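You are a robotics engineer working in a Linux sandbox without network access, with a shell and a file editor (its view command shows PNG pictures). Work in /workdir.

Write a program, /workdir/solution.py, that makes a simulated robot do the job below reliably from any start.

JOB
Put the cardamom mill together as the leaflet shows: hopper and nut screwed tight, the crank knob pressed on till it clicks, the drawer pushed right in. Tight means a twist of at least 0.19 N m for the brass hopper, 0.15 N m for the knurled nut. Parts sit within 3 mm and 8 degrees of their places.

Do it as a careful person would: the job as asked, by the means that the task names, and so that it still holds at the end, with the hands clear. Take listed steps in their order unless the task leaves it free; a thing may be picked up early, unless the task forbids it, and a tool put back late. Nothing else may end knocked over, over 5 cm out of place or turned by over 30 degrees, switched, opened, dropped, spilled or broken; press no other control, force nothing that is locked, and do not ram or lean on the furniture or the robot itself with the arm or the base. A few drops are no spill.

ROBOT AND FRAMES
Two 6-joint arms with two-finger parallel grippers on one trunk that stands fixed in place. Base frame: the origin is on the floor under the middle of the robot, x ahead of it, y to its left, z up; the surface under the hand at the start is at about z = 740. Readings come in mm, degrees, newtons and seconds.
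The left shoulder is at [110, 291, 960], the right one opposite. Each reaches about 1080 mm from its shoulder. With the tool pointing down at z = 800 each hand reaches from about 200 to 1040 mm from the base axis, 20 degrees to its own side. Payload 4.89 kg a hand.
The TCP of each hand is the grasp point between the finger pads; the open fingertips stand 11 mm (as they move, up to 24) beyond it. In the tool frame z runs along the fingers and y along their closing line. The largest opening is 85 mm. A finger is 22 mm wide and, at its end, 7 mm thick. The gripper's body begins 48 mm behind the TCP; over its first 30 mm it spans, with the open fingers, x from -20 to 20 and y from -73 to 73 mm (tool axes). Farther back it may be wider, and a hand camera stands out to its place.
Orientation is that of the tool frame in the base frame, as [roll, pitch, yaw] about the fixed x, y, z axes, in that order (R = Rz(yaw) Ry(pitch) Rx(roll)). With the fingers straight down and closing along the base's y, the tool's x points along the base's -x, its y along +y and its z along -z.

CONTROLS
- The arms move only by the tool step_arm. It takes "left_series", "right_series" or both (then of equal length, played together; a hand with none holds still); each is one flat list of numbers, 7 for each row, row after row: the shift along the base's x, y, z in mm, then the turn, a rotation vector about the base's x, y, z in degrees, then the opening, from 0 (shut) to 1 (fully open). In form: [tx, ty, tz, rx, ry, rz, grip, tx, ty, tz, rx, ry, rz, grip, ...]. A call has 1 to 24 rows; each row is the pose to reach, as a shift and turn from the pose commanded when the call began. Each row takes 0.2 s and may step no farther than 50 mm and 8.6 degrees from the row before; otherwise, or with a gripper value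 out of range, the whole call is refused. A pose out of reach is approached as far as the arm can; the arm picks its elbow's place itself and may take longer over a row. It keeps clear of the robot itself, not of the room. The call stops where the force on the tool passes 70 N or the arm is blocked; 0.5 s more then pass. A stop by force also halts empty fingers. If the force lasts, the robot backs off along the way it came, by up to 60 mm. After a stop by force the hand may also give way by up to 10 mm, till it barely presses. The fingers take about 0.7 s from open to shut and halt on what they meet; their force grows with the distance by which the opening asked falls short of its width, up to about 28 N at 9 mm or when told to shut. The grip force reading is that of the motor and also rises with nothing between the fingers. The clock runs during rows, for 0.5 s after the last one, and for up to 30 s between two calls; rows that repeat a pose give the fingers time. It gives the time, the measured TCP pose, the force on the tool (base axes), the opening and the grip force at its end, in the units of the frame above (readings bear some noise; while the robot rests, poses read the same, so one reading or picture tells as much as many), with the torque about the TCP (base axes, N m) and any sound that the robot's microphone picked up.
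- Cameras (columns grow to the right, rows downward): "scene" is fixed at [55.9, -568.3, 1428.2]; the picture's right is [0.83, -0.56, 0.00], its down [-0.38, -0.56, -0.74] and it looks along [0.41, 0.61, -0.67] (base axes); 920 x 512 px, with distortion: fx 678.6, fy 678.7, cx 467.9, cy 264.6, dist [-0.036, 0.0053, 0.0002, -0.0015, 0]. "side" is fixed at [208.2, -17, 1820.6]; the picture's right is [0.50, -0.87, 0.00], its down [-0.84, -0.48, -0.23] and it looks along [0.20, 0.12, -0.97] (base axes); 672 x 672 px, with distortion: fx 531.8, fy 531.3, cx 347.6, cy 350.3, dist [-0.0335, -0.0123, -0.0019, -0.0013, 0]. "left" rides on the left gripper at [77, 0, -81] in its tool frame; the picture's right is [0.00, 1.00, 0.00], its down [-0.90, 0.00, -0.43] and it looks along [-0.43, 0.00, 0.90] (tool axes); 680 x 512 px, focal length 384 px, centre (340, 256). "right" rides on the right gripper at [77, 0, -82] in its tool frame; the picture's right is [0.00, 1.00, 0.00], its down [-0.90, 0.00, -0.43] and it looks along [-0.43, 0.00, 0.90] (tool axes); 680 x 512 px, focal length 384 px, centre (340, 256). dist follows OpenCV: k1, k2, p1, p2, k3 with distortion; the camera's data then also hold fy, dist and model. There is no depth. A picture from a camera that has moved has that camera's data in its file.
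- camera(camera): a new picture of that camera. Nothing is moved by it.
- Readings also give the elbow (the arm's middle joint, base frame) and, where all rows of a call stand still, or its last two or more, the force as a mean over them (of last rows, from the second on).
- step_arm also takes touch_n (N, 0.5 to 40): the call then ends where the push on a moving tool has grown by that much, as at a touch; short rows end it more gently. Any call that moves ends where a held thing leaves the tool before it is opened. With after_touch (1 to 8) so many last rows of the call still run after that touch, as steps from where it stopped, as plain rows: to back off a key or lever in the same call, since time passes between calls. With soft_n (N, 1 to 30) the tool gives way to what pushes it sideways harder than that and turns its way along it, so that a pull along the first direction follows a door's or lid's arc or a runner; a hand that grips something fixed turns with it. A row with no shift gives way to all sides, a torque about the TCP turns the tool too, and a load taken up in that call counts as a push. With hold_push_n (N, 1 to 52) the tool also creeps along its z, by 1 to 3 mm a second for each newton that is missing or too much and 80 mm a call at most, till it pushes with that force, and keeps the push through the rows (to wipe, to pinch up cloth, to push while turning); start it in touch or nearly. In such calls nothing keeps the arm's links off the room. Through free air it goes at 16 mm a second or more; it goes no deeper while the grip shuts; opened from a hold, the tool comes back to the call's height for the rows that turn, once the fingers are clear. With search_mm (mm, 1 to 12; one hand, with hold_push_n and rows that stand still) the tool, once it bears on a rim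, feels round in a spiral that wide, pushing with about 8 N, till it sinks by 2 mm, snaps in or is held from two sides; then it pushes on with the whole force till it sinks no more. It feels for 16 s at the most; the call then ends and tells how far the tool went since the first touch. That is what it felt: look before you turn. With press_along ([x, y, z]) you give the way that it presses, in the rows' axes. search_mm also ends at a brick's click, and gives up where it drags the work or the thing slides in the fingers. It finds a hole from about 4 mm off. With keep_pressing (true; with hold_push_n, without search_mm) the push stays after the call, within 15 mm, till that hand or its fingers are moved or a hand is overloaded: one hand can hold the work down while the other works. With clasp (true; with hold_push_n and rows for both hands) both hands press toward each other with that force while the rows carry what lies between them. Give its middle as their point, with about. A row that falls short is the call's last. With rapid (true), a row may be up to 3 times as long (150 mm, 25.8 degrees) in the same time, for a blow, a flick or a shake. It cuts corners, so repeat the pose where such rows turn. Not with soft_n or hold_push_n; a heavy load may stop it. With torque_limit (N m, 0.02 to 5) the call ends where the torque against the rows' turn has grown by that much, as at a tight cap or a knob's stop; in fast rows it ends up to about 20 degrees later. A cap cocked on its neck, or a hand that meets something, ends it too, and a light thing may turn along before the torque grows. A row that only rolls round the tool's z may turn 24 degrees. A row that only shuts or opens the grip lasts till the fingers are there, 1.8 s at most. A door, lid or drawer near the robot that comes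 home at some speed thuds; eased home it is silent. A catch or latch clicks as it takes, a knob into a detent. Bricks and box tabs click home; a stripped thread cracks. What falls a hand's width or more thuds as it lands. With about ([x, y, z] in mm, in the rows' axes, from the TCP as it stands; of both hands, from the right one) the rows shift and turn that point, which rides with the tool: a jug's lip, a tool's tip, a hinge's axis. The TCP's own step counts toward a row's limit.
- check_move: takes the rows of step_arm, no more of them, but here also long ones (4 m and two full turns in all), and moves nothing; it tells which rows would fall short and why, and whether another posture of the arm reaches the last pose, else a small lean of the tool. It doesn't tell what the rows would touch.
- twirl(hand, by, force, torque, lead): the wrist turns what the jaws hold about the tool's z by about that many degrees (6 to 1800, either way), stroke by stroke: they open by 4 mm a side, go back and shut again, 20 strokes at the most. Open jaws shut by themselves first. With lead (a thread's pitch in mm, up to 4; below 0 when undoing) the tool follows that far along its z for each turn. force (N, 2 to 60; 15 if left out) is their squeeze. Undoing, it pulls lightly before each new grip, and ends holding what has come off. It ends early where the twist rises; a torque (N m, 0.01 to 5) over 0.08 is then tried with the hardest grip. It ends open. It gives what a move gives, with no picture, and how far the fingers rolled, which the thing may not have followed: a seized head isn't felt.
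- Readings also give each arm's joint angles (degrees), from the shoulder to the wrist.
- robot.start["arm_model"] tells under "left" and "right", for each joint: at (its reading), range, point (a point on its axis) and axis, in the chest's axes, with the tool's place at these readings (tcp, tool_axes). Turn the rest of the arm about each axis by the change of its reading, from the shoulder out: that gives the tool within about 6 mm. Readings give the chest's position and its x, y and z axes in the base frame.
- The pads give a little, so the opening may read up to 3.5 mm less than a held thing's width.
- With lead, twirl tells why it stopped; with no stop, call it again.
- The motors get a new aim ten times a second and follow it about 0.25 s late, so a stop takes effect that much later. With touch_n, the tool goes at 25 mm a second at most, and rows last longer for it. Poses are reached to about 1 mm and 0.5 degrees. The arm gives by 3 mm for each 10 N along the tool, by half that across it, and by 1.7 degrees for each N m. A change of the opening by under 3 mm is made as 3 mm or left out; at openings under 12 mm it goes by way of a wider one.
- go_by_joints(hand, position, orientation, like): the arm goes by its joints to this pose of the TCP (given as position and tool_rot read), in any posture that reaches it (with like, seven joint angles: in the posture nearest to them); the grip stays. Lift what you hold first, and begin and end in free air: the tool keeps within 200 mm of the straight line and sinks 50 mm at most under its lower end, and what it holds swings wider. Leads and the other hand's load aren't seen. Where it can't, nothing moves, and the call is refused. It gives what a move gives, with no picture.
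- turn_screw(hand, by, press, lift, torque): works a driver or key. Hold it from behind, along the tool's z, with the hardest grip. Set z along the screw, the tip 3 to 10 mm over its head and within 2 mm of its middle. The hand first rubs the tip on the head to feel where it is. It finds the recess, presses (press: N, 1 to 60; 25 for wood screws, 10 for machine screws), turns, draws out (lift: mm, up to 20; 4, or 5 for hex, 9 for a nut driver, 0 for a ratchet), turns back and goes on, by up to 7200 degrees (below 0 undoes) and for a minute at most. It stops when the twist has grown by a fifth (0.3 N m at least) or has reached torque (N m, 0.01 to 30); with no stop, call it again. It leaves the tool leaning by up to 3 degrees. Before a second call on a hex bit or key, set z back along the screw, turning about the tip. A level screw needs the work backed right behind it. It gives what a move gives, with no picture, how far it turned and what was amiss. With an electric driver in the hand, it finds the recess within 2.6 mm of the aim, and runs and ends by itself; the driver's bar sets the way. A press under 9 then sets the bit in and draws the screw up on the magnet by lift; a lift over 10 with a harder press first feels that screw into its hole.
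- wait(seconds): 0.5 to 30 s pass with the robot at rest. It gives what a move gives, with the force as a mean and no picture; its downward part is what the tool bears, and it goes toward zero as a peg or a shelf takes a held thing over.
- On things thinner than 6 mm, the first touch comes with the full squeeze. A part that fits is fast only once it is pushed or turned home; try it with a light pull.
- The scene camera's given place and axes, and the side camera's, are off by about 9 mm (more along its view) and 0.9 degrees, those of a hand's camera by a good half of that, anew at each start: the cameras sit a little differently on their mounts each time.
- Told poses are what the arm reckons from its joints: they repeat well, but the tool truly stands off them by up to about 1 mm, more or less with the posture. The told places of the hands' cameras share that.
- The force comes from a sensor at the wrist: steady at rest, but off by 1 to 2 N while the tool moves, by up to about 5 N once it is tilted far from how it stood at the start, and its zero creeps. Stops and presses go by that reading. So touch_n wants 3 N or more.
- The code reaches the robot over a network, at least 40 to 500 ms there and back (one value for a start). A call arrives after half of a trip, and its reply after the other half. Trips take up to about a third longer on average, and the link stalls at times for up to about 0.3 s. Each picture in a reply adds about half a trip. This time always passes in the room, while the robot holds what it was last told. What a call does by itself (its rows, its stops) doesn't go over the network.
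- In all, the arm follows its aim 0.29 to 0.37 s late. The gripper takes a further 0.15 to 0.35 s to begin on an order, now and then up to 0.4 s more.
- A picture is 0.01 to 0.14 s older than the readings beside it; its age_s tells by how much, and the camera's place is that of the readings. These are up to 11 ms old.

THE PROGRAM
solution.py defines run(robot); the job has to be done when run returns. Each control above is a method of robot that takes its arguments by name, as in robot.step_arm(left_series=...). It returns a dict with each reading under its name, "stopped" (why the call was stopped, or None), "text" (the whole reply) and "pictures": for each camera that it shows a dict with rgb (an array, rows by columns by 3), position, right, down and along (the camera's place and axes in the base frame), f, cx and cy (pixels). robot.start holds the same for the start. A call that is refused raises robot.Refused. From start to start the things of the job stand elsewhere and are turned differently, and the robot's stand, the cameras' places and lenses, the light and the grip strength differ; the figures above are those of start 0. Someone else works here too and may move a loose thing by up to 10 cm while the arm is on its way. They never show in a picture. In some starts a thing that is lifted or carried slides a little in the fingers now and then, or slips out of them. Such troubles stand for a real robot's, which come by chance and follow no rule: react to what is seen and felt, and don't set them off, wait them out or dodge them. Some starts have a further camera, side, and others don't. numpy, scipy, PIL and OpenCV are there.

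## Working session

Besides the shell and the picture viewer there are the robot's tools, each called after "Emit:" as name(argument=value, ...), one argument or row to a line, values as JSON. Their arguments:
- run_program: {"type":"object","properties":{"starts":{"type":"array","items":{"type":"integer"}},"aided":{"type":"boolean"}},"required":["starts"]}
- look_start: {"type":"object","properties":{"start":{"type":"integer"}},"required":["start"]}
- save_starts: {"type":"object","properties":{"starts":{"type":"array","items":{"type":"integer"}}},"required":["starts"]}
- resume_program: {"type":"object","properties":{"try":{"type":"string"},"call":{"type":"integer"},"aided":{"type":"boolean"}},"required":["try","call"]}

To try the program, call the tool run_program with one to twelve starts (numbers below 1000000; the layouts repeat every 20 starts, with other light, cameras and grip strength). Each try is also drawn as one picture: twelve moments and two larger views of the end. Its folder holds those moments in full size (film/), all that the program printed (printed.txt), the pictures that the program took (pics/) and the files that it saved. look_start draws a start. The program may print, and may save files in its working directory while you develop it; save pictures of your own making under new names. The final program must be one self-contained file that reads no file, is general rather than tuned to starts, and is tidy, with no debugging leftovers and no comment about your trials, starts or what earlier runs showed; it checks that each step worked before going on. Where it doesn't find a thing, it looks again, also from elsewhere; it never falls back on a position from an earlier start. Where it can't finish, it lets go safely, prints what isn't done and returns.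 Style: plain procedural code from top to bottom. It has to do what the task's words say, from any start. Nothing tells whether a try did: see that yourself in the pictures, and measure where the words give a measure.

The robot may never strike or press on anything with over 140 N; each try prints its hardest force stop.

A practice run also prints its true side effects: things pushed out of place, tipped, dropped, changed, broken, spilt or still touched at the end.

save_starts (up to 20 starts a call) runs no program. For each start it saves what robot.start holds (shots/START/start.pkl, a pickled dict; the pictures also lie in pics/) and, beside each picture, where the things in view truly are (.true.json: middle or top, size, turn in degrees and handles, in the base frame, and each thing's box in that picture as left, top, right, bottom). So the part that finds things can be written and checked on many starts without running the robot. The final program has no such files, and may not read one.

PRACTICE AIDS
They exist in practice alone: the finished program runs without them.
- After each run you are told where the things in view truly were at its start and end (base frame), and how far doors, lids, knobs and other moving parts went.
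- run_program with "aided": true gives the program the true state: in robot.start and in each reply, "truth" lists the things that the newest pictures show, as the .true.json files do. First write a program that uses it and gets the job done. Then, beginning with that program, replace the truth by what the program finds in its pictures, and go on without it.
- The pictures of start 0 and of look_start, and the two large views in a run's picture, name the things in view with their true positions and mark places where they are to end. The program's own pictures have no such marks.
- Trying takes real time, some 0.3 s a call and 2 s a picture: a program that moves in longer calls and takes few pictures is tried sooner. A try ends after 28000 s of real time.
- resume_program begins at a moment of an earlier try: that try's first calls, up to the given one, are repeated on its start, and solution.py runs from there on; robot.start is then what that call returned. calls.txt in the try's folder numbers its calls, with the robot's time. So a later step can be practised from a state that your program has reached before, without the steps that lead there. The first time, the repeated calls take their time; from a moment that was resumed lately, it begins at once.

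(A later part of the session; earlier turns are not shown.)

```bash
cd /workdir && cat src/i_job*
```

```text
# ---------------------------------------------------------------- looking round

SURVEY = ((450, 240, 0, 25), (680, 240, 0, 25), (750, 130, 0, 0), (500, 40, -20, 0), (520, 140, 90, 0), (560, 380, -90, 0))


def note(name, pose):
    """Notes a thing's pose. What is mounted goes with the cabinet."""
    places[name] = pose
    if name in mounted:
        mounted[name] = inv(places["cabinet"]) @ pose
    if name == "cabinet":
        places.update({part: pose @ at for part, at in mounted.items()})


def survey():
    """Looks over the whole table, from a little elsewhere each time, and finds what is not where it was."""
    stage('survey')  # DEV
    views, aside = [], np.sin(2.4 * state["surveys"])
    state["surveys"] += 1
    for hand in HANDS:
        use(hand)
        park(hand)
        set_grip(hand, 85)
        for x, y, yaw, lean in SURVEY:
            move(hand, pointing([x, (y + 30 * aside) * SIDE[hand], 1045], (yaw + 12 * aside) * SIDE[hand], lean))
            views.append(look(hand))
        if hand not in state["grey"]:
            calibrate(hand, views[-len(SURVEY):])
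    for name in [name for name in places if name in LOOKS and name not in mounted]:
        near = seeing(views, places[name], SHAPES[name])
        pose, score = fit(SHAPES[name], places[name], near, (1, 1, 1, 2, 2, 2), others=neighbours(name, places[name]))
        log('still', name, '%.2f' % score, '%.1f' % unlikeness(name, pose, near))  # DEV
        if score < 0.38 or norm((pose - places[name])[:2, 3]) > 3 or name in HOLDS and unlikeness(name, pose, near) > 3.5:
            for gone in [name, *mounted] if name == "cabinet" else [name]:
                del places[gone]
    layer = edge_layers(views, state["first"][0])
    for name in LOOKS:
        if name in HOLDS and "leaflet" not in places:
            find_leaflet(room_points(views))
        if name not in places and name not in mounted:
            feet = [0] if name in FURNITURE else [0, 10, 18] + [76, 152] * (state["surveys"] > 2)
            pose = search(name, views, layer, np.add(feet, TABLE))
            if pose is not None:
                note(name, pose)
    breadth = max([600] + [abs(places[name][1, 3]) + 390 for name in FURNITURE if name in places])
    if state["surveys"] == 1:
        state["first"] = views, dict(places)
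    state.update(views=views, doubt="cabinet" not in places, breadth=breadth)


def need(name):
    """Makes sure that it is known where the cabinet and this thing are."""
    if state["doubt"] or name not in places:
        survey()
    if state["doubt"] or name not in places:
        raise Trouble(f"the {'cabinet' if state['doubt'] else name} isn't found")


def study(hand, anchor):
    """Two views, from left and right, of what the hand would hold at the anchor."""
    set_grip(hand, 85)
    views = []
    for side in (1, -1):
        options = [[shift(0, 0, up) @ anchor @ shift(x, side * y, -70)] for up in (0, 40, 90) for y in (45, 20) for x in (-40, -10, 20)]
        _, poses = easiest(options, [85], places, [hand])
        if poses:
            travel(hand, poses[0])
            views.append(look(hand))
    if not views:
        state["barred"].append((hand, anchor))
        raise Trouble("there is no room to look from")
    return views


def refit_cabinet(views):
    """Follows the cabinet, which may have slid or turned a little, if the views show it."""
    pose = places["cabinet"]
    options = dict(slack=(1.5, 1.5, 0.15, 0.02, 0.02, 1), others=neighbours("cabinet", pose))
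    if sum(len(visible_edges(SHAPES["cabinet"], pose, view, options["others"])[0]) for view in views) < 120:
        log('cabinet out of sight')  # DEV
        return
    best = fit(SHAPES["cabinet"], pose, views, **options)
    if best[1] < 0.55:
        poses = [pose @ shift(x, y) @ turn(Z, angle) for angle in range(-28, 12, 4) for x, y in 4 * np.array(SIDEWAYS)[:5, :2]]
        best = max(best, scan("cabinet", poses, views, **options), key=lambda result: result[1])
    log('cabinet', ps(best[0]), '%.2f' % best[1], 'moved', (inv(pose) @ best[0])[:3, 3])  # DEV
    if best[1] < 0.38:
        state["doubt"] = True
        raise Trouble("the cabinet isn't where it was")
    note("cabinet", best[0])


def refit_held(hand, view):
    """Finds how the part lies in the fingers, where it may have slid."""
    name, held = state["held"][hand]
    own, pads = [dict(view, camera=state["mount"][hand])], apply(inv(held), Z * 15)
    pose, score = fit(SHAPES[name], held, own, (1.5, 0.7, 0.4, 1, 2, 3), pivot=pads)
    slides = [shift(x, 0, z + 15) @ turn(Y, angle) @ shift(0, 0, -15) @ held for x in (-4, 0, 4) for z in (0, 4) for angle in (-12, -6, 0, 6, 12)]
    slid, better = scan(name, slides, own, slack=(2, 0.5, 2, 1, 5, 5), pivot=pads)
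    log('held', name, *(f"| {(p - held)[:3, 3]} {rotvec(p[:3, :3] @ held[:3, :3].T)} {s:.2f}" for p, s in ((pose, score), (slid, better))))  # DEV
    if max(score, better) < 0.3:
        raise Trouble(f"the {name} lies amiss in the fingers")
    state["held"][hand] = name, slid if better > score + 0.08 else pose


def find_shaft(views):
    """The shaft as it leans in its play. Its turn is noted."""
    upright = places["shaft"]
    options = dict(slack=(0.2, 0.2, 0.3, 2, 2, 3), pivot=Z * 10, others=neighbours("shaft", upright))
    leans = np.linspace(-1.6, 1.6, 5)
    pose, score = scan("shaft", [upright @ frame(Z * 10, rot([a, b, 0])) @ shift(0, 0, -10) for a in leans for b in leans], views, **options)
    if "crank" not in mounted:
        spun, better = scan("shaft", [pose @ turn(Z, angle) for angle in range(-90, 90, 10)], views, **options)
        log('spin', ps(pose), '%.2f' % score, ps(spun), '%.2f' % better)  # DEV
        pose, score = (spun, better) if better > score + 0.04 else (pose, score)
        note("shaft", frame(upright[:3, 3], rot(Z * heading(pose[:3, 0]))))
    log('shaft tip', apply(inv(places["cabinet"]) @ pose, Z * 129.5), '%.1f %.2f' % (heading(pose[:3, 0]), score))  # DEV
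    return pose if score > 0.25 else upright


def find_crank(views, sweep=12):
    """Notes how the crank points: drooping on the shaft, or, once the nut is on, leaning with it."""
    level = frame(apply(places["cabinet"], Z * (SEATS["crank"] + 0.3)), rot(Z * heading(places["crank"][:3, 0])))
    if "nut" in state["fast"]:
        droops, options = [np.eye(4), shift(2.5) @ turn(Y, 1.5)], dict(slack=(0.2, 0.2, 0.2, 0.5, 0.5, 4), pivot=Z * -94)
    else:
        droops = [np.eye(4), shift(2.5) @ turn(Y, 4), shift(2.5) @ turn(Y, 8), shift(0, 2.5), shift(0, -2.5)]
        options = dict(slack=(2, 2, 0.7, 2, 3, 4), pivot=Z * 6)
    poses = [level @ turn(Z, angle) @ droop for angle in range(-sweep, sweep + 1, 3) for droop in droops]
    others = neighbours("crank", level)
    kept = scan("crank", [places["crank"]], views, slack=(0.7, 0.7, 0.5, 0.4, 0.4, 1), others=others)
    swept = scan("crank", poses, views, others=others, **options)
    pose, score = swept if swept[1] > kept[1] + 0.04 else kept
    log('kept/swept', *(f"| {apply(inv(places['cabinet']) @ p, [70, 0, 23.5])} {s:.2f}" for p, s in (kept, swept)))  # DEV
    log('crank', ps(inv(places["cabinet"]) @ pose), 'heading %.1f %.2f' % (heading(pose[:3, 0]), score))  # DEV
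    if score < 0.4 and sweep < 180:
        find_crank(views, 180)
    elif score > 0.3:
        note("crank", pose)
        if "knob" in mounted:
            note("knob", pose @ KNOB)


# ---------------------------------------------------------------- taking parts up and setting them down

# Heights over the cabinet's foot: where each part's underside ends up, and where its key (hexagon or square) first meets.
SEATS = {"shaft": 56, "cone burr": 76, "ring burr": 76, "hopper": 76, "bearing ring": 127.8, "lid": 141.8,
         "crank": 159.6, "washer": 171.4, "nut": 175.5, "knob": 165.3, "drawer": 12}
KEYS = {"cone burr": 160, "crank": 171}
# How far above its seat a part stops until it is screwed or pressed home.
SHORT = {"hopper": 10, "nut": 6.3, "knob": 4}
# While the nut is screwed on, the crank points to the left hand, which steadies it.
CRANK_HEADING = 90
KNOB = shift(70, 0, 5.7)
# The drawer in front of its opening, started in it, and right in.
LANE, SHUT = (shift(0, -94, 14), shift(0, -52, 14)), shift(0, -5.7, 12)


def seats(name):
    """The poses in which the part may go onto the mill."""
    cabinet = places["cabinet"]
    if name == "drawer":
        return [cabinet @ LANE[1]]
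    point = (places["crank"] @ KNOB)[:3, 3] if name == "knob" else apply(cabinet, Z * SEATS[name])
    shaft = heading(places["shaft"][:3, 0]) if "shaft" in mounted else CRANK_HEADING
    yaws = {"shaft": CRANK_HEADING + np.arange(0, 360, 90), "cone burr": shaft + np.arange(0, 360, 60),
            "ring burr": heading(cabinet[:3, 0]) + np.array([0, 180]), "bearing ring": heading(cabinet[:3, 0]) + np.array([0, 180]),
            "crank": [CRANK_HEADING + wrap(shaft - CRANK_HEADING, 90)]}
    return [frame(point, rot(Z * yaw)) for yaw in yaws.get(name, range(0, 360, 30))]


def entry(name, seat):
    """The height at which the part first meets the mill on its way down."""
    return seat[2, 3] + {"shaft": 20, "knob": 18}.get(name, 185.7 - SEATS[name])


def hover(name, seat, grip):
    """A tool pose short of the seat, from which the camera sees both the part and where it goes."""
    if name == "drawer":
        return seat @ inv(LANE[1]) @ LANE[0] @ shift(0, -4, 25) @ grip
    pose = shift(0, 0, entry(name, seat) + (24 if name == "shaft" else 14) - seat[2, 3]) @ seat @ grip
    aside = HOLDS[name][0][0] / 2 + 8 + 20 * norm(pose[:2, 2])
    return frame((16 * pose[:3, 1] - aside * unit(pose[:3, 0] * [1, 1, 0])) * [1, 1, 0]) @ pose


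def fall(name, pose, width, maps):
    """How far above its seat the part has to be let go for the hand, which would end at this pose, to stay clear."""
    return max(0.0, 0.5 - clearance(shift(0, 0, SHORT.get(name, 0) / 2) @ pose, width, maps))


def routes_to_mill(name, pose):
    options = seats(name)

    def goals(hand, grip, maps):
        for seat in options:
            drop = fall(name, seat @ grip["pose"], grip["width"], maps)
            if drop <= MOST_FALL.get(name, 0):
                poses = [shift(0, 0, drop + SHORT.get(name, 0) / 2) @ seat @ grip["pose"], hover(name, seat, grip["pose"])]
                roll = to_numbers(hand, poses[0])[5] if name in ("hopper", "nut") else 80
                yield strain(hand, poses, [grip["width"]], maps) + 4 * drop / MOST_FALL.get(name, 1) + ((roll - 80) / 60) ** 2, seat
    return routes(name, pose, grips(name, pose, MOST_LEAN.get(name, 20), 2), goals, ["right"] if name == "nut" else HANDS)


def detours(name, pose, rest, most_lean, onward):
    """As a list of one, the easiest route that sets the part down at this tilt so that there is a route onward."""
    tried = []
    for route in routes(name, pose, grips(name, pose, most_lean), resting(name, rest, pose[:3, 3])):
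        goal = route[3]
        mark = np.r_[goal[:3, 3] / 60, goal[:3, 2 if name in ROUND else 0] / 0.6]
        if len(tried) < 12 and all(norm(mark - other) > 1 for other in tried):
            tried.append(mark)
            if onward(goal):
                return [route]
    return []


def choose_route(name):
    """Hand, grip and goal for the part, and whether that goal is on the mill or only a better place to take it from.
    None if there is no way."""
    def stand_up(pose):
        return detours(name, pose, 0, 70, lambda goal: routes_to_mill(name, goal))

    pose = places[name]
    direct = routes_to_mill(name, pose)
    found = direct or stand_up(pose)
    if not found and name in LYING and tilt(pose) > 45:
        found = detours(name, pose, LYING[name], 180, lambda goal: routes_to_mill(name, goal) or stand_up(goal))
    return (*found[0][1:], bool(direct)) if found else None


def confirm(name, views, first):
    """Refits a loose part to close views, or gives it up as not being there."""
    model, pose = SHAPES[name], places.pop(name)
    options = dict(slack=(4, 4, 3, 10, 10, 10), others=neighbours(name, pose))
    if first:
        starts = [pose]
        if tilt(pose) < 30:
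            starts.append(frame(apply(pose, model["middle"]), rot(Z * heading(pose[:3, 0]))) @ frame(-model["middle"]))
        gap = above(height_map(places), apply(starts[-1], model["corners"])).min()
        if 2 < abs(gap) < 9:
            starts.append(shift(0, 0, -gap) @ starts[-1])
        pose = scan(name, [shift(4 * x, 4 * y) @ start for start in starts for x, y, _ in SIDEWAYS], views, **options)[0]
        pose, score = fit_turns(name, pose, views, **options)
    else:
        pose = fit(model, pose, views, spreads=(1.5, 1, 0.8, 0.8), **options)[0]
        score = fit(model, pose, views[-1:], (0.5, 0.5, 0.5, 1, 1, 1), (1, 0.8), options["others"])[1]
    log('close', name, ps(pose), '%.2f' % score, 'unlike %.1f' % unlikeness(name, pose, views))  # DEV
    if score < 0.36:
        raise Trouble(f"the {name} isn't where it was")
    places[name] = pose


def take(hand, name, grip, views):
    width = grip["width"]
    set_grip(hand, grip["wide"])
    travel(hand, places[name] @ grip["pose"] @ BACK)
    confirm(name, views + [look(hand)], False)
    pose = places.pop(name)
    goal = pose @ grip["pose"]
    if feel(hand, goal, step=5, touch=6):
        log('touched', (inv(goal) @ tool(hand))[:3, 3])  # DEV
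        move(hand, state["aim"][hand] @ shift(0, 0, -2))
    arrived = norm((tool(hand) - goal)[:3, 3]) < 4.5
    if arrived:
        set_grip(hand, 0)
    log('gripped', name, opening(hand), 'off', (inv(goal) @ tool(hand))[:3, 3], 'F', force(hand))  # DEV
    if not arrived or abs(opening(hand) - width) > min(7.5, width / 2):
        set_grip(hand, max(grip["wide"], opening(hand) + SPARE / 2))
        move(hand, state["aim"][hand] @ BACK)
        raise Trouble(f"the grip on the {name} failed")
    state["held"][hand] = name, inv(tool(hand)) @ pose
    state["taken"] = grip, pose
    move(hand, shift(0, 0, 25) @ state["aim"][hand], step=10)


def release(hand):
    """Opens the fingers; gives the pose in which the part was let go."""
    name, held = state["held"].pop(hand)
    pose = tool(hand) @ held
    set_grip(hand, opening(hand) + SPARE)
    return pose


def set_down(hand, goal):
    name, held = state["held"][hand]
    travel(hand, shift(0, 0, 35) @ goal @ inv(held))
    feel(hand, shift(0, 0, -3) @ goal @ inv(held), touch=4)
    places[name] = release(hand)
    move(hand, state["aim"][hand] @ BACK)


def nudges(name):
    """Options (see easiest) for the shut fingertips to push a loose part a little way toward a free spot.
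    A drawer that lies on its side they push over onto its bottom."""
    pose, heights = places[name], height_map(all_but(name))
    corners, middle = apply(pose, SHAPES[name]["corners"]), apply(pose, SHAPES[name]["middle"])
    low, high = corners[:, 2].min(), corners[:, 2].max()
    if name == "drawer" and abs(pose[2, 0]) > 0.7:
        yaws, levels = [heading(-pose[:3, 2])], [high - 8]
< truncated lines 300-440 >
... in ("shaft", "hopper", "drawer"):
            mouth = seat[:2, 3].copy()
        else:
            mouth = apply(shaft, Z * 129.5)[:2]
        if name in ("crank", "washer", "nut"):
            seat[:2, 3] = apply(shaft, Z * (SEATS[name] - SEATS["shaft"]))[:2]
        state["fast"].discard(name)
        went = slide_in(hand, spread) if name == "drawer" else lower(hand, name, seat, mouth, spread)
        if went:
            pose = tool(hand) @ state["held"][hand][1]
            places[name] = frame((pose if name == "drawer" else seat)[:3, 3], rot(Z * heading(pose[:3, 0])))
            mounted[name] = inv(places["cabinet"]) @ places[name]
            return
    state["doubt"] = True
    raise Trouble(f"the {name} won't go on")


def view_mill():
    """Looks from both sides at where the hand has just worked."""
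    views = study(state["hand"], state["aim"][state["hand"]])
    refit_cabinet(views)
    return views


def inspect(name):
    """Tells whether the part on the mill is on its seat. If it has to be taken again, it no longer counts as mounted."""
    stage(name + ' inspect')  # DEV
    views = view_mill()
    if name in ("crank", "nut", "knob"):
        find_crank(views)
    cabinet, pose = places["cabinet"], places[name]
    seat, way = frame([*pose[:2, 3], cabinet[2, 3] + SEATS[name]], pose[:3, :3]), Z
    starts, most, slack = [seat], entry(name, seat) - seat[2, 3] + 3, (1, 1, 2, 2, 2, 5)
    if name == "drawer":
        seat, way = cabinet @ SHUT, -cabinet[:3, 1]
        starts, most, slack = [seat], 64, (2, 2, 0.5, 1, 1, 2)
    elif name == "shaft":
        starts = [find_shaft(views)]
    elif name in ("washer", "nut"):
        starts = [shift(2 * x, 2 * y) @ seat for x, y, _ in SIDEWAYS[:5]]
    poses = [frame(way * far) @ start for start in starts for far in np.arange(0, most, 3.5)]
    pose, score = scan(name, poses, views, slack=slack, others=neighbours(name, pose))
    far = (pose - seat)[:3, 3] @ way
    log('inspect', name, ps(inv(cabinet) @ pose), 'far %.1f score %.2f' % (far, score))  # DEV
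    seated = far < {"crank": 4.5, "washer": 4.5, "drawer": 2.2}.get(name, 3)
    if score < 0.3 or not (seated or name in (*SHORT, "drawer")):
        del mounted[name], places[name]
        if score > 0.3:
            note(name, pose)
        raise Trouble(f"the {name} isn't on its seat")
    if name != "shaft":
        note(name, pose)
    return seated


def steady_crank():
    """Sets the left hand's fingers loosely on both sides of the crank, so that the shaft can't turn along."""
    def fork():
        crank = places["crank"]
        for lean in (60, 52, 45):
            pose = pointing(apply(crank, [62, 0, 4]), heading(crank[:3, 0]), lean) @ shift(0, 0, -23)
            if easiest([[pose, pose @ BACK]], [45], all_but("crank"), ["left"])[0]:
                return pose
        raise Trouble("the left hand can't get to the crank")

    set_grip("left", 45)
    travel("left", fork() @ BACK)
    find_crank([look("left")])
    feel("left", fork(), step=5, touch=6)
    set_grip("left", 18)


def upright_grips(point, turns=(0,)):
    """Options (see easiest) for a hand to stand straight over the point and to turn there."""
    return [[pointing(point, yaw + angle) for angle in turns] for yaw in range(0, 360, 20)]


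def grip_on_mill(options, width, things, hands=HANDS):
    """Takes hold at the first pose of the easiest option. Gives the hand and that option."""
    hand, poses = easiest(options, [width, width + SPARE], things, hands)
    use(hand)
    set_grip(hand, width + SPARE)
    travel(hand, shift(0, 0, 40) @ poses[0])
    before = places["cabinet"]
    refit_cabinet([look(hand)])
    poses = [places["cabinet"] @ inv(before) @ pose for pose in poses]
    if not feel(hand, poses[0], step=5, touch=7) or norm((tool(hand) - poses[0])[:3, 3]) < 3:
        set_grip(hand, 0)
    log('grip on mill', hand, opening(hand), (inv(poses[0]) @ tool(hand))[:3, 3], force(hand))  # DEV
    if abs(opening(hand) - width) > 5:
        set_grip(hand, width + SPARE)
        state["doubt"] = True
        raise Trouble("the grip on the mill failed")
    return hand, poses


def tighten(name):
    """Screws the hopper or the nut down. If no hand holds it, one takes it."""
    stage(name + ' tighten')  # DEV
    hand, (width, _, heights, _) = state["hand"], HOLDS[name][0]
    if hand in state["held"]:
        axis = frame((tool(hand) @ state["held"].pop(hand)[1])[:3, 3])
    else:
        options = upright_grips(apply(places[name], Z * (heights[0] + finger_reach(width))), (0, -80, -160))
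        hand = grip_on_mill(options, width, all_but(name), HANDS if name == "hopper" else ["right"])[0]
        axis = frame(tool(hand)[:3, 3])
    if name == "nut":
        steady_crank()
    start = state["aim"][hand]
    angles = np.arange(7.5, np.clip(to_numbers(hand, start)[5] + 100, 16, 181), 7.5)
    play(hand, [axis @ turn(Z, -angle) @ inv(axis) @ start for angle in angles], hold_push_n=5, torque_limit=0.12)
    squeeze, torque, lead = (30, 0.27, 4) if name == "hopper" else (20, 0.22, 1)
    for _ in range(2 if name == "hopper" else 6):
        upright = pointing([*axis[:2, 3], tool(hand)[2, 3]], heading(-tool(hand)[:3, 0]))
        if norm((upright - tool(hand))[:3, 3]) > 1.2 or tilt(tool(hand)) < 178.5:
            set_grip(hand, width + 8)
            move(hand, upright)
        stopped = call("twirl", hand=hand, by=720, force=squeeze, torque=torque, lead=lead)["stopped"]
        state["aim"][hand], state["grip"][hand] = tool(hand), opening(hand)
        log('twirl', (inv(places["cabinet"]) @ tool(hand))[:3, 3], to_numbers(hand, tool(hand))[3:], stopped, state["now"]["text"].splitlines()[-3:-1])  # DEV
        if stopped:
            break
    slipped = re.search(r"at about ([\d.]+) N m", stopped or "")
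    if "torque" in (stopped or "") or slipped and float(slipped[1]) > torque - 0.04:
        state["fast"].add(name)
    set_grip(hand, width + SPARE)
    if name == "nut":
        set_grip("left", 45)
        move("left", state["aim"]["left"] @ BACK)
        park("left")


def press_knob():
    """Presses the knob down with the shut fingertips until it clicks."""
    stage('knob press')  # DEV
    hand, poses = easiest(upright_grips(apply(places["knob"], Z * (48 + finger_reach(0)))), [0], places)
    use(hand)
    if opening(hand) > 3:
        travel(hand, shift(0, 0, 30) @ poses[0])
    set_grip(hand, 0)
    travel(hand, poses[0])
    rest = force(hand)[2]
    feel(hand, shift(0, 0, -22) @ poses[0], touch=4)
    for _ in range(16):
        if "knob" in state["fast"] or force(hand)[2] - rest > 52:
            break
        play(hand, [shift(0, 0, -2.5) @ state["aim"][hand]] * 3)
    log('pressed', force(hand))  # DEV
    move(hand, poses[0], step=20)


def pushes(cabinet, out):
    """Options (see easiest) for the shut fingers to push the drawer home from this far out."""
    options = []
    for lean in (10, 20, 0, 30):
        for sign in (-1, 1):
            yaw = heading(-sign * cabinet[:3, 1])
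            options.append([pointing(apply(cabinet, [0, y, 25]), yaw, sign * lean) @ shift(0, 0, -finger_reach(0)) for y in (-out - 76, -72)])
    return options


def push_drawer():
    """Pushes the drawer in by its knob until it stops."""
    stage('drawer push')  # DEV
    cabinet = places["cabinet"]
    hand, poses = easiest(pushes(cabinet, -(inv(cabinet) @ places["drawer"])[1, 3]), [0], all_but("drawer"))
    use(hand)
    travel(hand, shift(0, 0, 60) @ poses[0])
    set_grip(hand, 0)
    if not feel(hand, poses[0], step=5, touch=5):
        feel(hand, poses[1], touch=7)
    log('pushed', apply(inv(cabinet) @ tool(hand), Z * 24), force(hand))  # DEV
    move(hand, frame(cabinet[:3, 1] * -15) @ state["aim"][hand], step=10)
    move(hand, shift(0, 0, 50) @ state["aim"][hand])
    note("drawer", cabinet @ SHUT)


def fit_part(name):
    """Puts the part on, makes it fast, and checks that it sits where it belongs."""
    need("cabinet")
    if name not in mounted:
        put_on(name)
    if name not in ("hopper", "nut") and state["held"]:
        release(state["hand"])
    for _ in range(3):
        if name in ("hopper", "nut") and name not in state["fast"]:
            tighten(name)
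        elif name == "knob" and name not in state["fast"]:
            press_knob()
        elif name == "drawer":
            push_drawer()
        seated = inspect(name)
        if seated and (name in state["fast"] or name not in SHORT):
            return
        if name != "knob":
            state["fast"].discard(name)
    if not seated:
        if name in SHORT and name not in state["fast"] and mounted[name][2, 3] > SEATS[name] + SHORT[name] - 1.5:
            del mounted[name]  # it never took, so it is put on anew
        raise Trouble(f"the {name} won't go home")


def guide(options, width, things):
    """Takes hold at the first pose of the easiest option, goes through its other poses and lets go."""
    hand, poses = grip_on_mill(options, width, things)
    if len(poses) > 1:
        move(hand, *poses[1:], step=8, degrees=5)
    set_grip(hand, width + SPARE)


def view_crank():
    """Looks from above at the cabinet, the crank and its knob."""
    hand, poses = easiest(upright_grips(apply(places["cabinet"] @ mounted["crank"], [30, 0, 55])), [0], {})
    use(hand)
    views = study(hand, poses[0])
    refit_cabinet(views)
    find_crank(views)
    note("knob", scan("knob", [places["knob"]], views, slack=(1, 1, 1, 1, 1, 5))[0])


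def point_crank():
    """Turns the crank by its nut to point as the leaflet shows, and trues it up by its knob."""
    stage('crank turn')  # DEV
    need("cabinet")
    level = shift(0, 0, SEATS["crank"])
    for allowed in (1.3, 1.3, 1.4, 1.7, 2.2, 3.5):
        view_crank()
        cabinet = places["cabinet"]
        angle, miss = -heading(mounted["knob"][:3, 3]), (mounted["knob"] - KNOB)[:2, 3]
        log('crank off by %.1f' % angle, miss)  # DEV
        if norm(miss * [0.6, 1]) < allowed:
            return
        # The crank's weight leans the shaft in its play, so the hand sets it a little the other way.
        if norm(miss) > 7:
            point = apply(cabinet, [-1, 0, SEATS["nut"] + 5 + finger_reach(25.6)])
            guide(upright_grips(point, (0, angle / 2, angle)), 25.6, all_but("nut"))
        else:
            point = apply(cabinet @ level @ KNOB, [-1.5, 0, 20 + finger_reach(28)])
            guide([[pointing(point, heading(cabinet[:2, :2] @ miss) + side)] for side in (90, -90)], 28, all_but("knob"))
        note("crank", places["cabinet"] @ level)
        note("knob", places["crank"] @ KNOB)
    raise Trouble("the crank won't stay as it should")


def lane_is_free(cabinet):
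    """Whether, with the cabinet standing so and the mill on it, a hand can slide the drawer in and push it home."""
    things, start = {**all_but(*HOLDS), "cabinet": cabinet, "hopper": cabinet @ shift(0, 0, 94)}, cabinet @ LANE[0]
    slides = [[start @ grip["pose"], cabinet @ LANE[1] @ grip["pose"]] for grip in grips("drawer", start, 40, 1)]
    return (above(room(all_but(*HOLDS, "cabinet"))[2], apply(start, SHAPES["drawer"]["corners"])).min() > 1
            and easiest(slides, [56], things)[0] and easiest(pushes(cabinet, 52), [0], things)[0])


def place_for_cabinet():
    """The least change of the cabinet's pose that leaves the drawer a way in; None if it needs none, or none helps."""
    cabinet, heights = places["cabinet"], room(all_but("cabinet"))[8]
    if lane_is_free(cabinet):
        return None
    for back, angle in sorted(itertools.product((0, 20, 40), range(-96, 97, 12)), key=lambda change: change[0] + change[1] ** 2 / 12)[1:]:
        steps = [cabinet @ shift(0, back * part) @ turn(Z, angle * part) for part in (0.3, 0.65, 1)]
        if min(above(heights, apply(step, SHAPES["cabinet"]["corners"])).min() for step in steps) > -3:
            if lane_is_free(steps[-1]) and lane_is_free(steps[-1] @ shift(0, -4)):
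                return steps[-1]
    return None


def ready_cabinet():
    """Finds the cabinet and its front, and shifts it a little if the drawer would have no way in."""
    for _ in range(3):
        need("cabinet")
        stage('cabinet')  # DEV
        views = []
        for front in (places["cabinet"], places["cabinet"] @ turn(Z, 180)):
            options = [[pointing(apply(front, [0, -out, up]), heading(front[:3, 1]) + angle)]
                       for out, up in ((110, 150), (60, 170), (0, 200)) for angle in (0, -25, 25)]
            hand, poses = easiest(options, [85], places)
            if hand:
                use(hand)
                set_grip(hand, 85)
                travel(hand, poses[0])
                views.append(look(hand))
        refit_cabinet(views)
        cabinet = fit_turns("cabinet", places["cabinet"], views + state["views"], slack=(1, 1, 1, 0.02, 0.02, 1))[0]
        cabinet = fit(SHAPES["cabinet"], cabinet, views, (1, 1, 1, 0.02, 0.02, 1))[0]
        log('cabinet', ps(cabinet))  # DEV
        note("cabinet", cabinet)
        goal = place_for_cabinet()
        if goal is None:
            return
        log('shift cabinet by', ps(inv(cabinet) @ goal))  # DEV
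        collar = [pointing(Z * (78 + finger_reach(48.6)), yaw) for yaw in (0, 180, 30, 210, -30, 150)]
        guide([[cabinet @ grip, shift(0, 0, 4) @ cabinet @ grip, shift(0, 0, 4) @ goal @ grip, goal @ grip] for grip in collar],
              48.6, all_but("cabinet"))
        note("cabinet", goal)
        state["views"] = []


# ---------------------------------------------------------------- the job

def run(robot):
    state.update(robot=robot, now=dict(robot.start), held={}, grey={}, barred=[], fast=set(), stuck=set(), hand="right", surveys=0, doubt=True,
                 first=([], {}), grip=dict.fromkeys(HANDS, 85.0), mount=dict.fromkeys(HANDS, NOMINAL_MOUNT))
    state["aim"] = {hand: tool(hand) for hand in HANDS}
    steps = ["cabinet", *list(SEATS)[:-1], "crank's direction", "drawer", "last check of the crank"]
    steps = dev_steps(steps)  # DEV
    failures = 0
    while steps and failures < 12:
        try:
            if failures:
                let_go()
            if steps[0] == "cabinet":
                ready_cabinet()
            elif steps[0] in SEATS:
                fit_part(steps[0])
            else:
                point_crank()
            steps, failures = steps[1:], 0
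            dev_done(steps)  # DEV
        except (Trouble, robot.Refused) as trouble:
            print(f"{steps[0]}: {trouble}")
            log('TROUBLE', steps[0], trouble)  # DEV
            failures += 1
            failures += dev_fail()  # DEV
    for _ in range(3):
        try:
            let_go()
            break
        except (Trouble, robot.Refused) as trouble:
            print(f"letting go: {trouble}")
    steps += [f"{name} made fast" for name in SHORT if name not in state["fast"] and name not in steps]
    print("Not done: " + ", ".join(steps) if steps else "The mill is put together.")
```

```bash
cd /workdir && sed -n 292,445p src/i_job.py
```

```text
def nudges(name):
    """Options (see easiest) for the shut fingertips to push a loose part a little way toward a free spot.
    A drawer that lies on its side they push over onto its bottom."""
    pose, heights = places[name], height_map(all_but(name))
    corners, middle = apply(pose, SHAPES[name]["corners"]), apply(pose, SHAPES[name]["middle"])
    low, high = corners[:, 2].min(), corners[:, 2].max()
    if name == "drawer" and abs(pose[2, 0]) > 0.7:
        yaws, levels = [heading(-pose[:3, 2])], [high - 8]
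    else:
        yaws = [heading(spot - middle) + aside for aside in (0, 20, -20, 40, -40) for spot in free_spots(name, middle)]
        levels = [level for level in (low + 2.5, low + 12) if level < high - 1]
    for yaw, level, angle in itertools.product(yaws, levels, (0, 180, 90, 270)):
        way, (along, across, _) = rot(Z * yaw) @ X, ((corners - middle) @ rot(Z * yaw)).T
        touch = np.r_[middle[:2], level + finger_reach(0)] + way * along[abs(across) < 11].min(initial=0)
        if min(above(heights, corners + way * far).min() for far in (15, 30, 45)) > -3:
            yield [pointing(touch + way * far, yaw + angle) for far in (-19, 5, 30)]


def nudge(name):
    """Pushes a part that no hand can take, if there is room for that."""
    stage(name + ' nudge')  # DEV
    hand, poses = easiest(list(nudges(name)), [0], all_but(name))
    if hand:
        use(hand)
        set_grip(hand, 0)
        travel(hand, shift(0, 0, 40) @ poses[0])
        feel(hand, *poses, step=5, touch=6)
        log('nudged', (tool(hand) - poses[-1])[:3, 3], force(hand))  # DEV
        move(hand, shift(0, 0, 40) @ state["aim"][hand])


def fetch(name):
    """Takes the part in a grip that suits the mill, setting it down another way first if need be. Gives hand and seat."""
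    for _ in range(4):
        need(name)
        stage(name + ' pick')  # DEV
        route = choose_route(name)
        if route:
            use(route[0])
            views = study(route[0], places[name] @ route[1]["pose"])
            confirm(name, views, True)
            route = choose_route(name)
        if not route:
            # The first time it may only have been seen wrongly, so it is just looked for anew.
            if name in state["stuck"]:
                nudge(name)
            state["stuck"].add(name)
            del places[name]
            raise Trouble(f"there is no way to take the {name} as it lies")
        hand, grip, goal, direct = route
        log('route', name, hand, direct, 'pick', to_numbers(hand, places[name] @ grip['pose']), 'place', to_numbers(hand, goal @ grip['pose']), grip['cost'])  # DEV
        use(hand)
        take(hand, name, grip, views)
        if direct:
            return hand, goal
        set_down(hand, goal)
    raise Trouble(f"the {name} won't lie so that it can be mounted")


def let_go():
    """Sets down what a hand holds, on a free spot or else where it came from, and takes the hands out of the way."""
    for hand in HANDS[::-1]:
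        if hand in state["held"]:
            name, (grip, origin) = state["held"][hand][0], state["taken"]
            goals = [goal for rest in (0, LYING.get(name, 0)) for goal in resting(name, rest, origin[:3, 3])(hand, grip, room(places))]
            cost, goal = min(goals, key=lambda goal: goal[0], default=(np.inf, None))
            set_down(hand, goal if cost < np.inf else origin)
        elif opening(hand) > state["grip"][hand] + 3:
            set_grip(hand, opening(hand) + SPARE)
        park(hand)


# ---------------------------------------------------------------- putting parts on

SIDEWAYS = [(0, 0, 0), (1, 0, 0), (-1, 0, 0), (0, 1, 0), (0, -1, 0), (1, 1, 0), (-1, -1, 0), (1, -1, 0), (-1, 1, 0)]
TWISTS = [(0, 0, angle) for angle in (6, -6, 12, -12, 19, -19, 26)] + SIDEWAYS[1:5]


def lower(hand, name, seat, mouth, spread):
    """Lowers the held part from over the mouth to its seat, trying to the sides where it sticks. Tells whether it got there."""
    grip, top = inv(state["held"][hand][1]), entry(name, seat)
    drop = min(fall(name, seat @ grip, state["taken"][0]["width"], room(places)), MOST_FALL.get(name, 0))
    goal = seat[2, 3] + SHORT.get(name, 0) + drop
    floor, enough = goal if drop else goal - 4, goal + (1.7 if name == "nut" else 3)

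    def at(height, offset):
        way = np.clip((top - 6 - height) / 15, 0, 1)
        return frame([*(mouth + way * (seat[:2, 3] - mouth) + offset[:2]), height], rot(Z * offset[2]) @ seat[:3, :3]) @ grip

    def sink(height, offset):
        """Goes down to a touch, and on from there for as long as the part gives way."""
        for touch in (3, 6, 6, 6):
            feel(hand, *(at(z, offset) for z in np.arange(height - 1, floor, -2.4)), at(floor, offset), touch=touch)
            before, height = height, (tool(hand) @ inv(grip))[2, 3]
            log('peck', name, offset, touch, 'z %.1f' % (height - places["cabinet"][2, 3]), 'goal %.1f' % (goal - places["cabinet"][2, 3]), 'F', force(hand), 'lat', (tool(hand) - at(height, offset))[:2, 3])  # DEV
            if height < enough or touch > 3 and height > before - 0.8:
                break
            offset = offset + (tool(hand) - at(height, offset))[:3, 3] * [1, 1, 0]
        return height

    level, base, offset, tries = top, np.zeros(3), np.zeros(3), [*np.multiply(SIDEWAYS, spread), (0, 0, 0)]
    while tries:
        last, offset = offset, base + tries.pop(0)
        move(hand, at(level + 8, last), at(level + 8, offset), at(level + 3, offset), step=10)
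        reached = sink(level + 1, offset)
        if reached < enough:
            return True
        if reached < level - 3:
            keyed = abs(reached - places["cabinet"][2, 3] - KEYS.get(name, 0)) < 3
            level, base, tries = reached, offset, [*(TWISTS if keyed else SIDEWAYS[1:]), (0, 0, 0)]
    if reached < min(top - 20, seat[2, 3] + MOST_FALL.get(name, 0)):
        return True
    move(hand, at(level + 8, offset), at(top + 14, offset), step=10)
    return False


def slide_in(hand, spread):
    """Starts the held drawer into its opening. Tells whether it went in."""
    cabinet, grip = places["cabinet"], inv(state["held"][hand][1])
    for x, z, _ in SIDEWAYS[:7]:
        start, end = (cabinet @ shift(x * spread, 0, z) @ place @ grip for place in LANE)
        move(hand, shift(0, 0, 4) @ start, start, step=10)
        feel(hand, end, touch=6)
        reached = (inv(cabinet) @ tool(hand) @ inv(grip))[:3, 3]
        log('slide', reached, 'F', force(hand))  # DEV
        if reached[1] > -64:
            return True
        move(hand, start, step=10)
    return False


def put_on(name):
    """Brings the part to the mill and lowers or slides it into place; the hand still holds it then."""
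    hand, seat = fetch(name)
    stage(name + ' put')  # DEV
    for spread in (1, 2, 1.5):
        travel(hand, hover(name, seat, inv(state["held"][hand][1])))
        views = [look(hand)]
        refit_held(hand, views[0])
        if name == "knob":
            find_crank(views)
        else:
            refit_cabinet(views)
        if name not in ("shaft", "knob", "drawer"):
            shaft = find_shaft(views)
        seat = max(seats(name), key=lambda other: other[:3, 0] @ seat[:3, 0])
        if name == "knob":
            mouth = apply(places["crank"], [70, 0, 23.5])[:2]
        elif name in ("shaft", "hopper", "drawer"):
            mouth = seat[:2, 3].copy()
        else:
            mouth = apply(shaft, Z * 129.5)[:2]
        if name in ("crank", "washer", "nut"):
            seat[:2, 3] = apply(shaft, Z * (SEATS[name] - SEATS["shaft"]))[:2]
```

```bash
cd /workdir && cat src/h_plan.py src/e_arm.py
```

```text
# ---------------------------------------------------------------- keeping clear and choosing grips

ANY = range(0, 360, 15)
# The ways to hold each part, the best first: its width there, the place (x, y), the fingertips' heights and the hand's turns.
HOLDS = {
    "shaft": [(10, (0, 0), heights, range(30, 390, 60)) for heights in ((88, 93), (75, 65), (50, 35, 20))],
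    "cone burr": [(19.7, (0, 0), (15.5, 18), ANY)],
    "ring burr": [(38.8, (0, 0), (12, 15), (0, 180, 20, 200, 160, 340)), (47.6, (0, 0), (12, 15), (90, 270))],
    "hopper": [(56.8, (0, 0), (46, 49), ANY)],
    "bearing ring": [(57, (0, 0), (8, 10), ANY)],
    "lid": [(56.8, (0, 0), (2, 4, 6), ANY)],
    "crank": [(19.8, (0, 0), (2, 4, 7), (0, 180)), (19.8, (0, 0), (7,), (90, 270)), (13.4, (30, 0), (1.5,), (0, 180)),
              (7, (70, 0), (11, 14), ANY)],
    "washer": [(21.8, (0, 0), (-1, 1), ANY)],
    "nut": [(25.6, (0, 0), (4, 7), ANY)],
    "knob": [(28, (0, 0), (18, 21), ANY)],
    "drawer": [(56, (0, -26), (12, 18), (90, 270)), (56, (0, 10), (12, 18), (90, 270))],
}
# The hand's greatest lean at the mill; how far a part may slide home by itself; its tilt when it lies on its side.
MOST_LEAN = {"shaft": 80, "cone burr": 30, "ring burr": 40, "hopper": 0, "nut": 0, "washer": 10, "knob": 60, "drawer": 40}
MOST_FALL = {"cone burr": 80, "ring burr": 32, "lid": 10, "washer": 6}
LYING = {"cone burr": 99, "knob": 83, "ring burr": 90, "hopper": 90, "bearing ring": 90, "nut": 90, "crank": 90, "shaft": 90, "drawer": 90}
SPARE = 16
BACK = shift(0, 0, -45)


def block(xs, ys, zs, gap):
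    """Points all over the faces of a box."""
    points = np.stack(np.meshgrid(*(np.linspace(a, b, int((b - a) / gap) + 2) for a, b in (xs, ys, zs))), -1)
    outer = np.ones(points.shape[:3], bool)
    outer[1:-1, 1:-1, 1:-1] = False
    return points[outer]


@functools.cache
def hand_points(width):
    """Points on the fingers, and on the rest of the hand with its camera."""
    tip, gap = finger_reach(width), width / 2
    finger = np.vstack([block((-11, 11), (gap, gap + 7), (tip - 38, tip), 5),
                        block((-8, 8), (gap + 7, gap + 14), (tip - 39, tip - 7), 7),
                        block((-15, 15), (gap + 2, gap + 34), (tip - 62, tip - 34), 7)])
    body = [block((-20, 20), (-73, 73), (-78, -48), 11), block((-38, 38), (-45, 45), (-142, -78), 11),
            block((61, 93), (-16, 16), (-97, -65), 11), block((38, 85), (-16, 16), (-110, -95), 11)]
    return np.vstack([finger, finger * [1, -1, 1]]), np.vstack(body)


def room(things):
    """Height maps of the things, each grown by so many mm."""
    heights = height_map(things)
    return {margin: cv2.dilate(heights, cv2.getStructuringElement(cv2.MORPH_ELLIPSE if margin < 20 else cv2.MORPH_RECT, (margin + 1,) * 2))
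            for margin in (2, 8, 16, 50)}


def clearance(pose, width, maps, margins=(2, 8)):
    fingers, body = hand_points(width)
    return min(above(maps[margins[0]], apply(pose, fingers)).min(), above(maps[margins[1]], apply(pose, body)).min() - 3)


def arm_points(hand, pose):
    """Points under the wrist's joints and the forearm, and the first wrist joint's place ahead of and above the shoulder."""
    middle, ahead, across = wrist(hand, pose[:3, 3], pose[:3, 2])
    first = middle - 100 * across
    end = first + SIDE[hand] * 127 * np.cross(Z, ahead)
    points = np.array([middle, first, (first + end) / 2, end, end - 80 * ahead, end - 160 * ahead])
    points[:, 2] -= 60, 65, 80, 100, 55, 10
    return points, (first - [60, 420 * SIDE[hand], 0]) @ ahead, first[2] - 960, ahead


def strain(hand, poses, widths, maps):
    """How awkward the hardest of these poses is for the hand; infinite if it can't take one of them."""
    worst = 0.0
    for pose in poses:
        free = min(clearance(pose, width, maps) for width in widths)
        if free < 0 or any(h == hand and norm((p - pose)[:3, 3]) < 50 and abs(p - pose)[:3, :3].max() < 0.3 for h, p in state["barred"]):
            return np.inf
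        points, out, up, ahead = arm_points(hand, pose)
        used = np.array([150 / max(out, 1), np.hypot(out, up) / 800, to_numbers(hand, pose)[5] / 165, pose[:3, 2] @ np.cross(Z, ahead) / 0.92])
        if abs(used).max() > 1 or above(maps[50], points).min() < 0 or abs(points[:, 1]).max() > state["breadth"]:
            return np.inf
        crowded = clearance(pose, widths[-1], maps, (8, 16)) < 0
        across = max(0, -SIDE[hand] * pose[1, 3]) / 220 + (320 / norm((pose[:3, 3] - 242 * pose[:3, 2])[:2] - [60, -420 * SIDE[hand]])) ** 8
        worst = max(worst, 7 * (1 + pose[2, 2]) + (used ** 8).sum() + 0.8 * crowded + max(0, 2 - free) / 4 + across)
    return worst + 0.3 * (hand != state["hand"])


def easiest(options, widths, things, hands=HANDS):
    """Of the options, each a list of poses, the hand and the one that suit best; earlier ones are preferred."""
    maps = room(things)
    ways = [(strain(hand, poses, widths, maps) + k / len(options), hand, poses) for k, poses in enumerate(options) for hand in hands]
    cost, hand, poses = min(ways, key=lambda way: way[0], default=(np.inf, None, None))
    return (hand, poses) if cost < np.inf else (None, None)


def grips(name, pose, most_lean, holds=None):
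    """The ways to take the part, each with its cost, width, turn, lean and the tool's pose in the part's frame."""
    up, top = pose[2, :3], SHAPES[name]["hulls"][0][:, 2].max()
    for i, (width, (x, y), heights, turns) in enumerate(HOLDS[name][:holds]):
        if 45 < tilt(pose) < 135 and name in (*ROUND, "shaft"):
            turns = heading(up), heading(up) + 180
        elif turns is ANY:
            turns = np.add(ANY, heading(up))
        for angle, lean in itertools.product(turns, range(-170, 190, 10)):
            plumb = np.degrees(np.arctan2(up @ rot(Z * angle)[:, 0], up[2]))
            if abs(lean) > most_lean or abs(wrap(lean - plumb)) > 60:
                continue
            sine, cosine = abs(np.sin(np.radians(lean))), abs(np.cos(np.radians(lean)))
            # How far the fingertips go past the part's axis; at least their corners have to get there.
            depths = [depth for depth in (5, 2, 0, -2)[:1 if sine < 0.6 else 4 if name == "shaft" else 3]
                      if depth * sine ** 2 + 11 * cosine > 1.8]
            for (j, height), (k, beyond) in itertools.product(enumerate(heights), enumerate(depths)):
                height = height + 11 * sine ** 2
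                height = top - height if abs(lean) > 90 and name != "shaft" else height
                place = shift(x, y, height) @ turn(Z, angle) @ turn(Y, lean) @ frame(R=DOWN) @ shift(0, 0, beyond * sine - finger_reach(width))
                yield dict(cost=i + 0.25 * j + 0.6 * k, width=width, angle=angle, lean=lean, pose=place)


def routes(name, pose, ways, goals, hands=HANDS):
    """How to bring the part to a goal in one of these grips, the easiest first, as (cost, hand, grip, goal).
    goals(hand, grip, maps) gives the goals with their costs."""
    maps, picks, found = room(all_but(name)), [], []
    for grip, hand in itertools.product(ways, hands):
        at, width = pose @ grip["pose"], grip["width"]
        for wide, more in ((width + SPARE, 0), (width + SPARE / 2, 2)):
            cost = grip["cost"] + more + strain(hand, [at, at @ BACK], (width, wide), maps)
            if cost < np.inf:
                picks.append((cost, hand, dict(grip, wide=wide)))
                break
    for cost, hand, grip in sorted(picks, key=lambda pick: pick[0]):
        if (found and cost > found[0][0]) or len(found) > 600:
            break
        found += [(cost + more, hand, grip, goal) for more, goal in goals(hand, grip, maps) if more < np.inf]
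        found.sort(key=lambda route: route[0])
    return found


def free_spots(name, near):
    """Flat, free places among the furniture, the nearest first."""
    heights, area = height_map(all_but(name)), np.zeros(SIZE, np.uint8)
    around = np.ones((int(min(SHAPES[name]["reach"], 40)) // 2 * 2 + 13,) * 2)
    corners = np.vstack([apply(places[thing], SHAPES[thing]["corners"]) for thing in FURNITURE if thing in places])
    cv2.fillConvexPoly(area, cv2.convexHull(cells(np.vstack([corners + 70 * Y, corners - 70 * Y]))), 1)
    flat = (cv2.dilate(heights, around) == cv2.erode(heights, around)) & (heights < TABLE + 11) & (cv2.erode(area, around) > 0)
    rows, columns = np.nonzero(flat)
    points, spots = np.c_[CORNER + CELL * np.c_[columns, rows], heights[rows, columns]], []
    while len(points) and len(spots) < 8:
        spots.append(points[norm(points - near).argmin()])
        points = points[norm(points - spots[-1]) > 70]
    return spots


def resting(name, rest, near):
    """Goals (see routes) at which the part comes to rest at this tilt, out of the way."""
    spots = free_spots(name, near)
    if name == "shaft" and rest == 0:
        spots = [(places["draining board"] @ SOCKET)[:3, 3]] if "draining board" in places else []

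    def goals(hand, grip, maps):
        lying = turn(Y, -rest * np.sign(grip["lean"])) @ turn(Z, -grip["angle"])
        if name == "drawer" and lying[2, 1] > 0.5:  # it can't stand on its knob
            return
        lying[2, 3] -= apply(lying, SHAPES[name]["corners"])[:, 2].min()
        lying[:2, 3] -= apply(lying, SHAPES[name]["middle"])[:2]
        for spot, yaw in itertools.product(spots, range(0, 360, 30)):
            goal, width = frame(spot, rot(Z * yaw)) @ lying, grip["width"]
            if above(maps[16], apply(goal, SHAPES[name]["corners"])).min() > -1:
                yield strain(hand, [shift(0, 0, 2) @ goal @ grip["pose"]], (width, width + SPARE), maps) + norm(spot - near) / 200, goal
    return goals


def travel(hand, goal):
    """Rises straight up, passes over all that is in the way, and comes straight down to the goal."""
    start, maps, points = state["aim"][hand], room(places), np.vstack(hand_points(round(opening(hand))))
    if hand in state["held"]:
        name, held = state["held"][hand]
        points = np.vstack([points, apply(held, SHAPES[name]["corners"])])
    far = hand not in state["held"] and norm((goal - start)[:2, 3]) > 150
    heights = np.maximum(maps[16], TABLE + (215 if state["doubt"] else 150 if far else 65))
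    poses, levels = [start.copy(), *path(hand, start, [goal], 15, 2.5)], []
    for pose in poses:
        arm, out, _, ahead = arm_points(hand, pose)
        if pose is not poses[0] and pose is not poses[-1]:
            pose[:3, 3] += ahead * max(0, 150 - out)
        levels.append(pose[2, 3] + max(0, 10 - above(heights, apply(pose, points)).min(), -above(maps[50], arm).min()))
    for k, pose in enumerate(poses):
        pose[2, 3] = max(levels[max(0, k - 4):k + 5])
    check = [*poses[::len(poses) // 20 + 1], poses[-1], goal]
    verdict = state["robot"].check_move(**series(hand, check))["text"]
    if "fall short" in verdict:
        log('check', verdict)  # DEV
        state["barred"].append((hand, goal))
        raise Trouble(f"the {hand} arm can't get there")
    rise, sink = ([pose] * (2 if pose[2, 3] > end[2, 3] + 5 else 0) for pose, end in ((poses[0], start), (poses[-1], goal)))
    move(hand, *rise, *poses[3:-1:3], *sink, goal, step=30 if hand in state["held"] and len(poses) < 4 else 48)


def park(hand):
    rest = pointing([470, 480 * SIDE[hand], 1200])
    if norm((state["aim"][hand] - rest)[:3, 3]) > 10:
        travel(hand, rest)


def use(hand):
    """Gets the other hand out of this one's way."""
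    if hand is None:
        raise Trouble("neither hand has room")
    state["hand"] = hand
    park(HANDS[1 - HANDS.index(hand)])
# ---------------------------------------------------------------- the arms

HANDS = ("right", "left")
SIDE = {"left": 1, "right": -1}
state = {}
places = {}   # the pose of each thing that has been found
mounted = {}  # the parts on the mill, with their poses in the cabinet's frame


class Trouble(Exception):
    """A step did not work out."""


def call(control, **arguments):
    reply = getattr(state["robot"], control)(**arguments)
    state["now"].update(reply)
    if any(line.startswith("heard") and ("snap" in line or "click" in line) for line in reply["text"].splitlines()):
        state["fast"].add("knob")
    dev_call(control, arguments, reply)  # DEV
    return reply


def tool(hand):
    now = state["now"]
    return frame(now[hand + "_position"], Rotation.from_euler("xyz", now[hand + "_tool_rot"], degrees=True).as_matrix())


def opening(hand):
    return float(state["now"][hand + "_opening"])


def force(hand):
    return np.array(state["now"][hand + "_contact_force"], float)


def pointing(p, yaw=0.0, lean=0.0):
    """A tool pose with the fingers down; a lean above 0 takes the camera up and over the TCP."""
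    return frame(p, rot(Z * yaw) @ rot(Y * lean) @ DOWN)


def wrist(hand, place, axis):
    """For a TCP and the tool's z: the wrist's middle, the way the arm points, and the second wrist joint's axis."""
    middle = place - 242 * axis
    way = (middle - [60, 420 * SIDE[hand], 0]) * [1, 1, 0]
    ahead = rot(Z * SIDE[hand] * np.degrees(np.arcsin(min(1, 134 / norm(way))))) @ unit(way)
    return middle, ahead, unit(np.cross(axis, np.cross(Z, ahead)))


def to_numbers(hand, pose):
    """A tool pose as place, swing from the vertical and roll of the last joint: straight lines in these stay in range."""
    across = wrist(hand, pose[:3, 3], pose[:3, 2])[2]
    return np.r_[pose[:3, 3], swing(-Z, pose[:3, 2])[:2], heading(-across @ pose[:3, :3])]


def to_pose(hand, numbers):
    axis = rot([numbers[3], numbers[4], 0]) @ -Z
    across = wrist(hand, numbers[:3], axis)[2]
    return frame(numbers[:3], np.c_[-across, np.cross(across, axis), axis] @ rot(Z * -numbers[5]))


def path(hand, start, goals, step=46.0, degrees=7.5):
    poses, a = [], to_numbers(hand, start)
    for goal in goals:
        b = to_numbers(hand, goal)
        fine = [to_pose(hand, a + (b - a) * k / 8) for k in range(9)]
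        turned = max(norm(rotvec(p[:3, :3] @ q[:3, :3].T)) for p, q in zip(fine, fine[1:])) * 8
        n = int(max(1, np.ceil(norm((b - a)[:3]) / step), np.ceil(turned / degrees)))
        poses += [to_pose(hand, a + (b - a) * k / n) for k in range(1, n + 1)]
        a = b
    return poses


def series(hand, poses):
    """The poses as rows. A turn is counted on past a half turn, so that it keeps its sense."""
    aim, rows, turned = state["aim"][hand], [], np.zeros(3)
    for pose in poses:
        vector = rotvec(pose[:3, :3] @ aim[:3, :3].T)
        turned = min((vector + k * unit(vector) for k in (0, -360, 360)), key=lambda other: norm(other - turned))
        rows += [*(pose[:3, 3] - aim[:3, 3]), *turned, state["grip"][hand] / 85]
    return {hand + "_series": [float(number) for number in rows]}


def play(hand, poses, **options):
    """Runs through the poses and tells whether it was stopped. state["aim"] keeps the commanded pose."""
    for first in range(0, len(poses), 24):
        part = poses[first:first + 24]
        stopped = call("step_arm", **series(hand, part), **options)["stopped"]
        state["aim"][hand] = tool(hand) if stopped or "hold_push_n" in options else part[-1]
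        if hand in state["held"] and ("left the tool" in (stopped or "") or opening(hand) < 3):
            raise Trouble(f"the {state['held'].pop(hand)[0]} slipped out")
        if "blocked" in (stopped or ""):
            state["barred"].append((hand, tool(hand)))
            raise Trouble(f"the {hand} arm met something")
        if stopped:
            return True
    return False


def move(hand, *goals, step=46.0, degrees=7.5):
    """A move through free air, made good once if it ends off its last goal."""
    for _ in range(2):
        poses = path(hand, state["aim"][hand], goals, step, degrees)
        stopped = play(hand, poses + poses[-1:] * 2)
        state["aim"][hand], goals = tool(hand), goals[-1:]
        miss = norm((tool(hand) - goals[0])[:3, 3])
        if stopped or miss < 1.5:
            break
    if stopped or miss > 4:
        state["barred"].append((hand, goals[0]))
        raise Trouble(f"the {hand} arm was held up")


def feel(hand, *goals, step=2.5, touch=3):
    """A slow move that ends at a touch; tells whether there was one."""
    poses = path(hand, state["aim"][hand], goals, step)
    return play(hand, poses + poses[-1:] * 2, touch_n=touch)


def set_grip(hand, width):
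    width = float(np.clip(width, 0, 85))
    if width != state["grip"][hand]:
        state["grip"][hand] = width
        play(hand, [state["aim"][hand]])


def look(hand):
    picture = state["robot"].camera(camera=hand)["pictures"][hand]
    view = make_view(picture, hand, tool(hand), opening(hand))
    dev_saw(hand, picture, view)  # DEV
    return view
```

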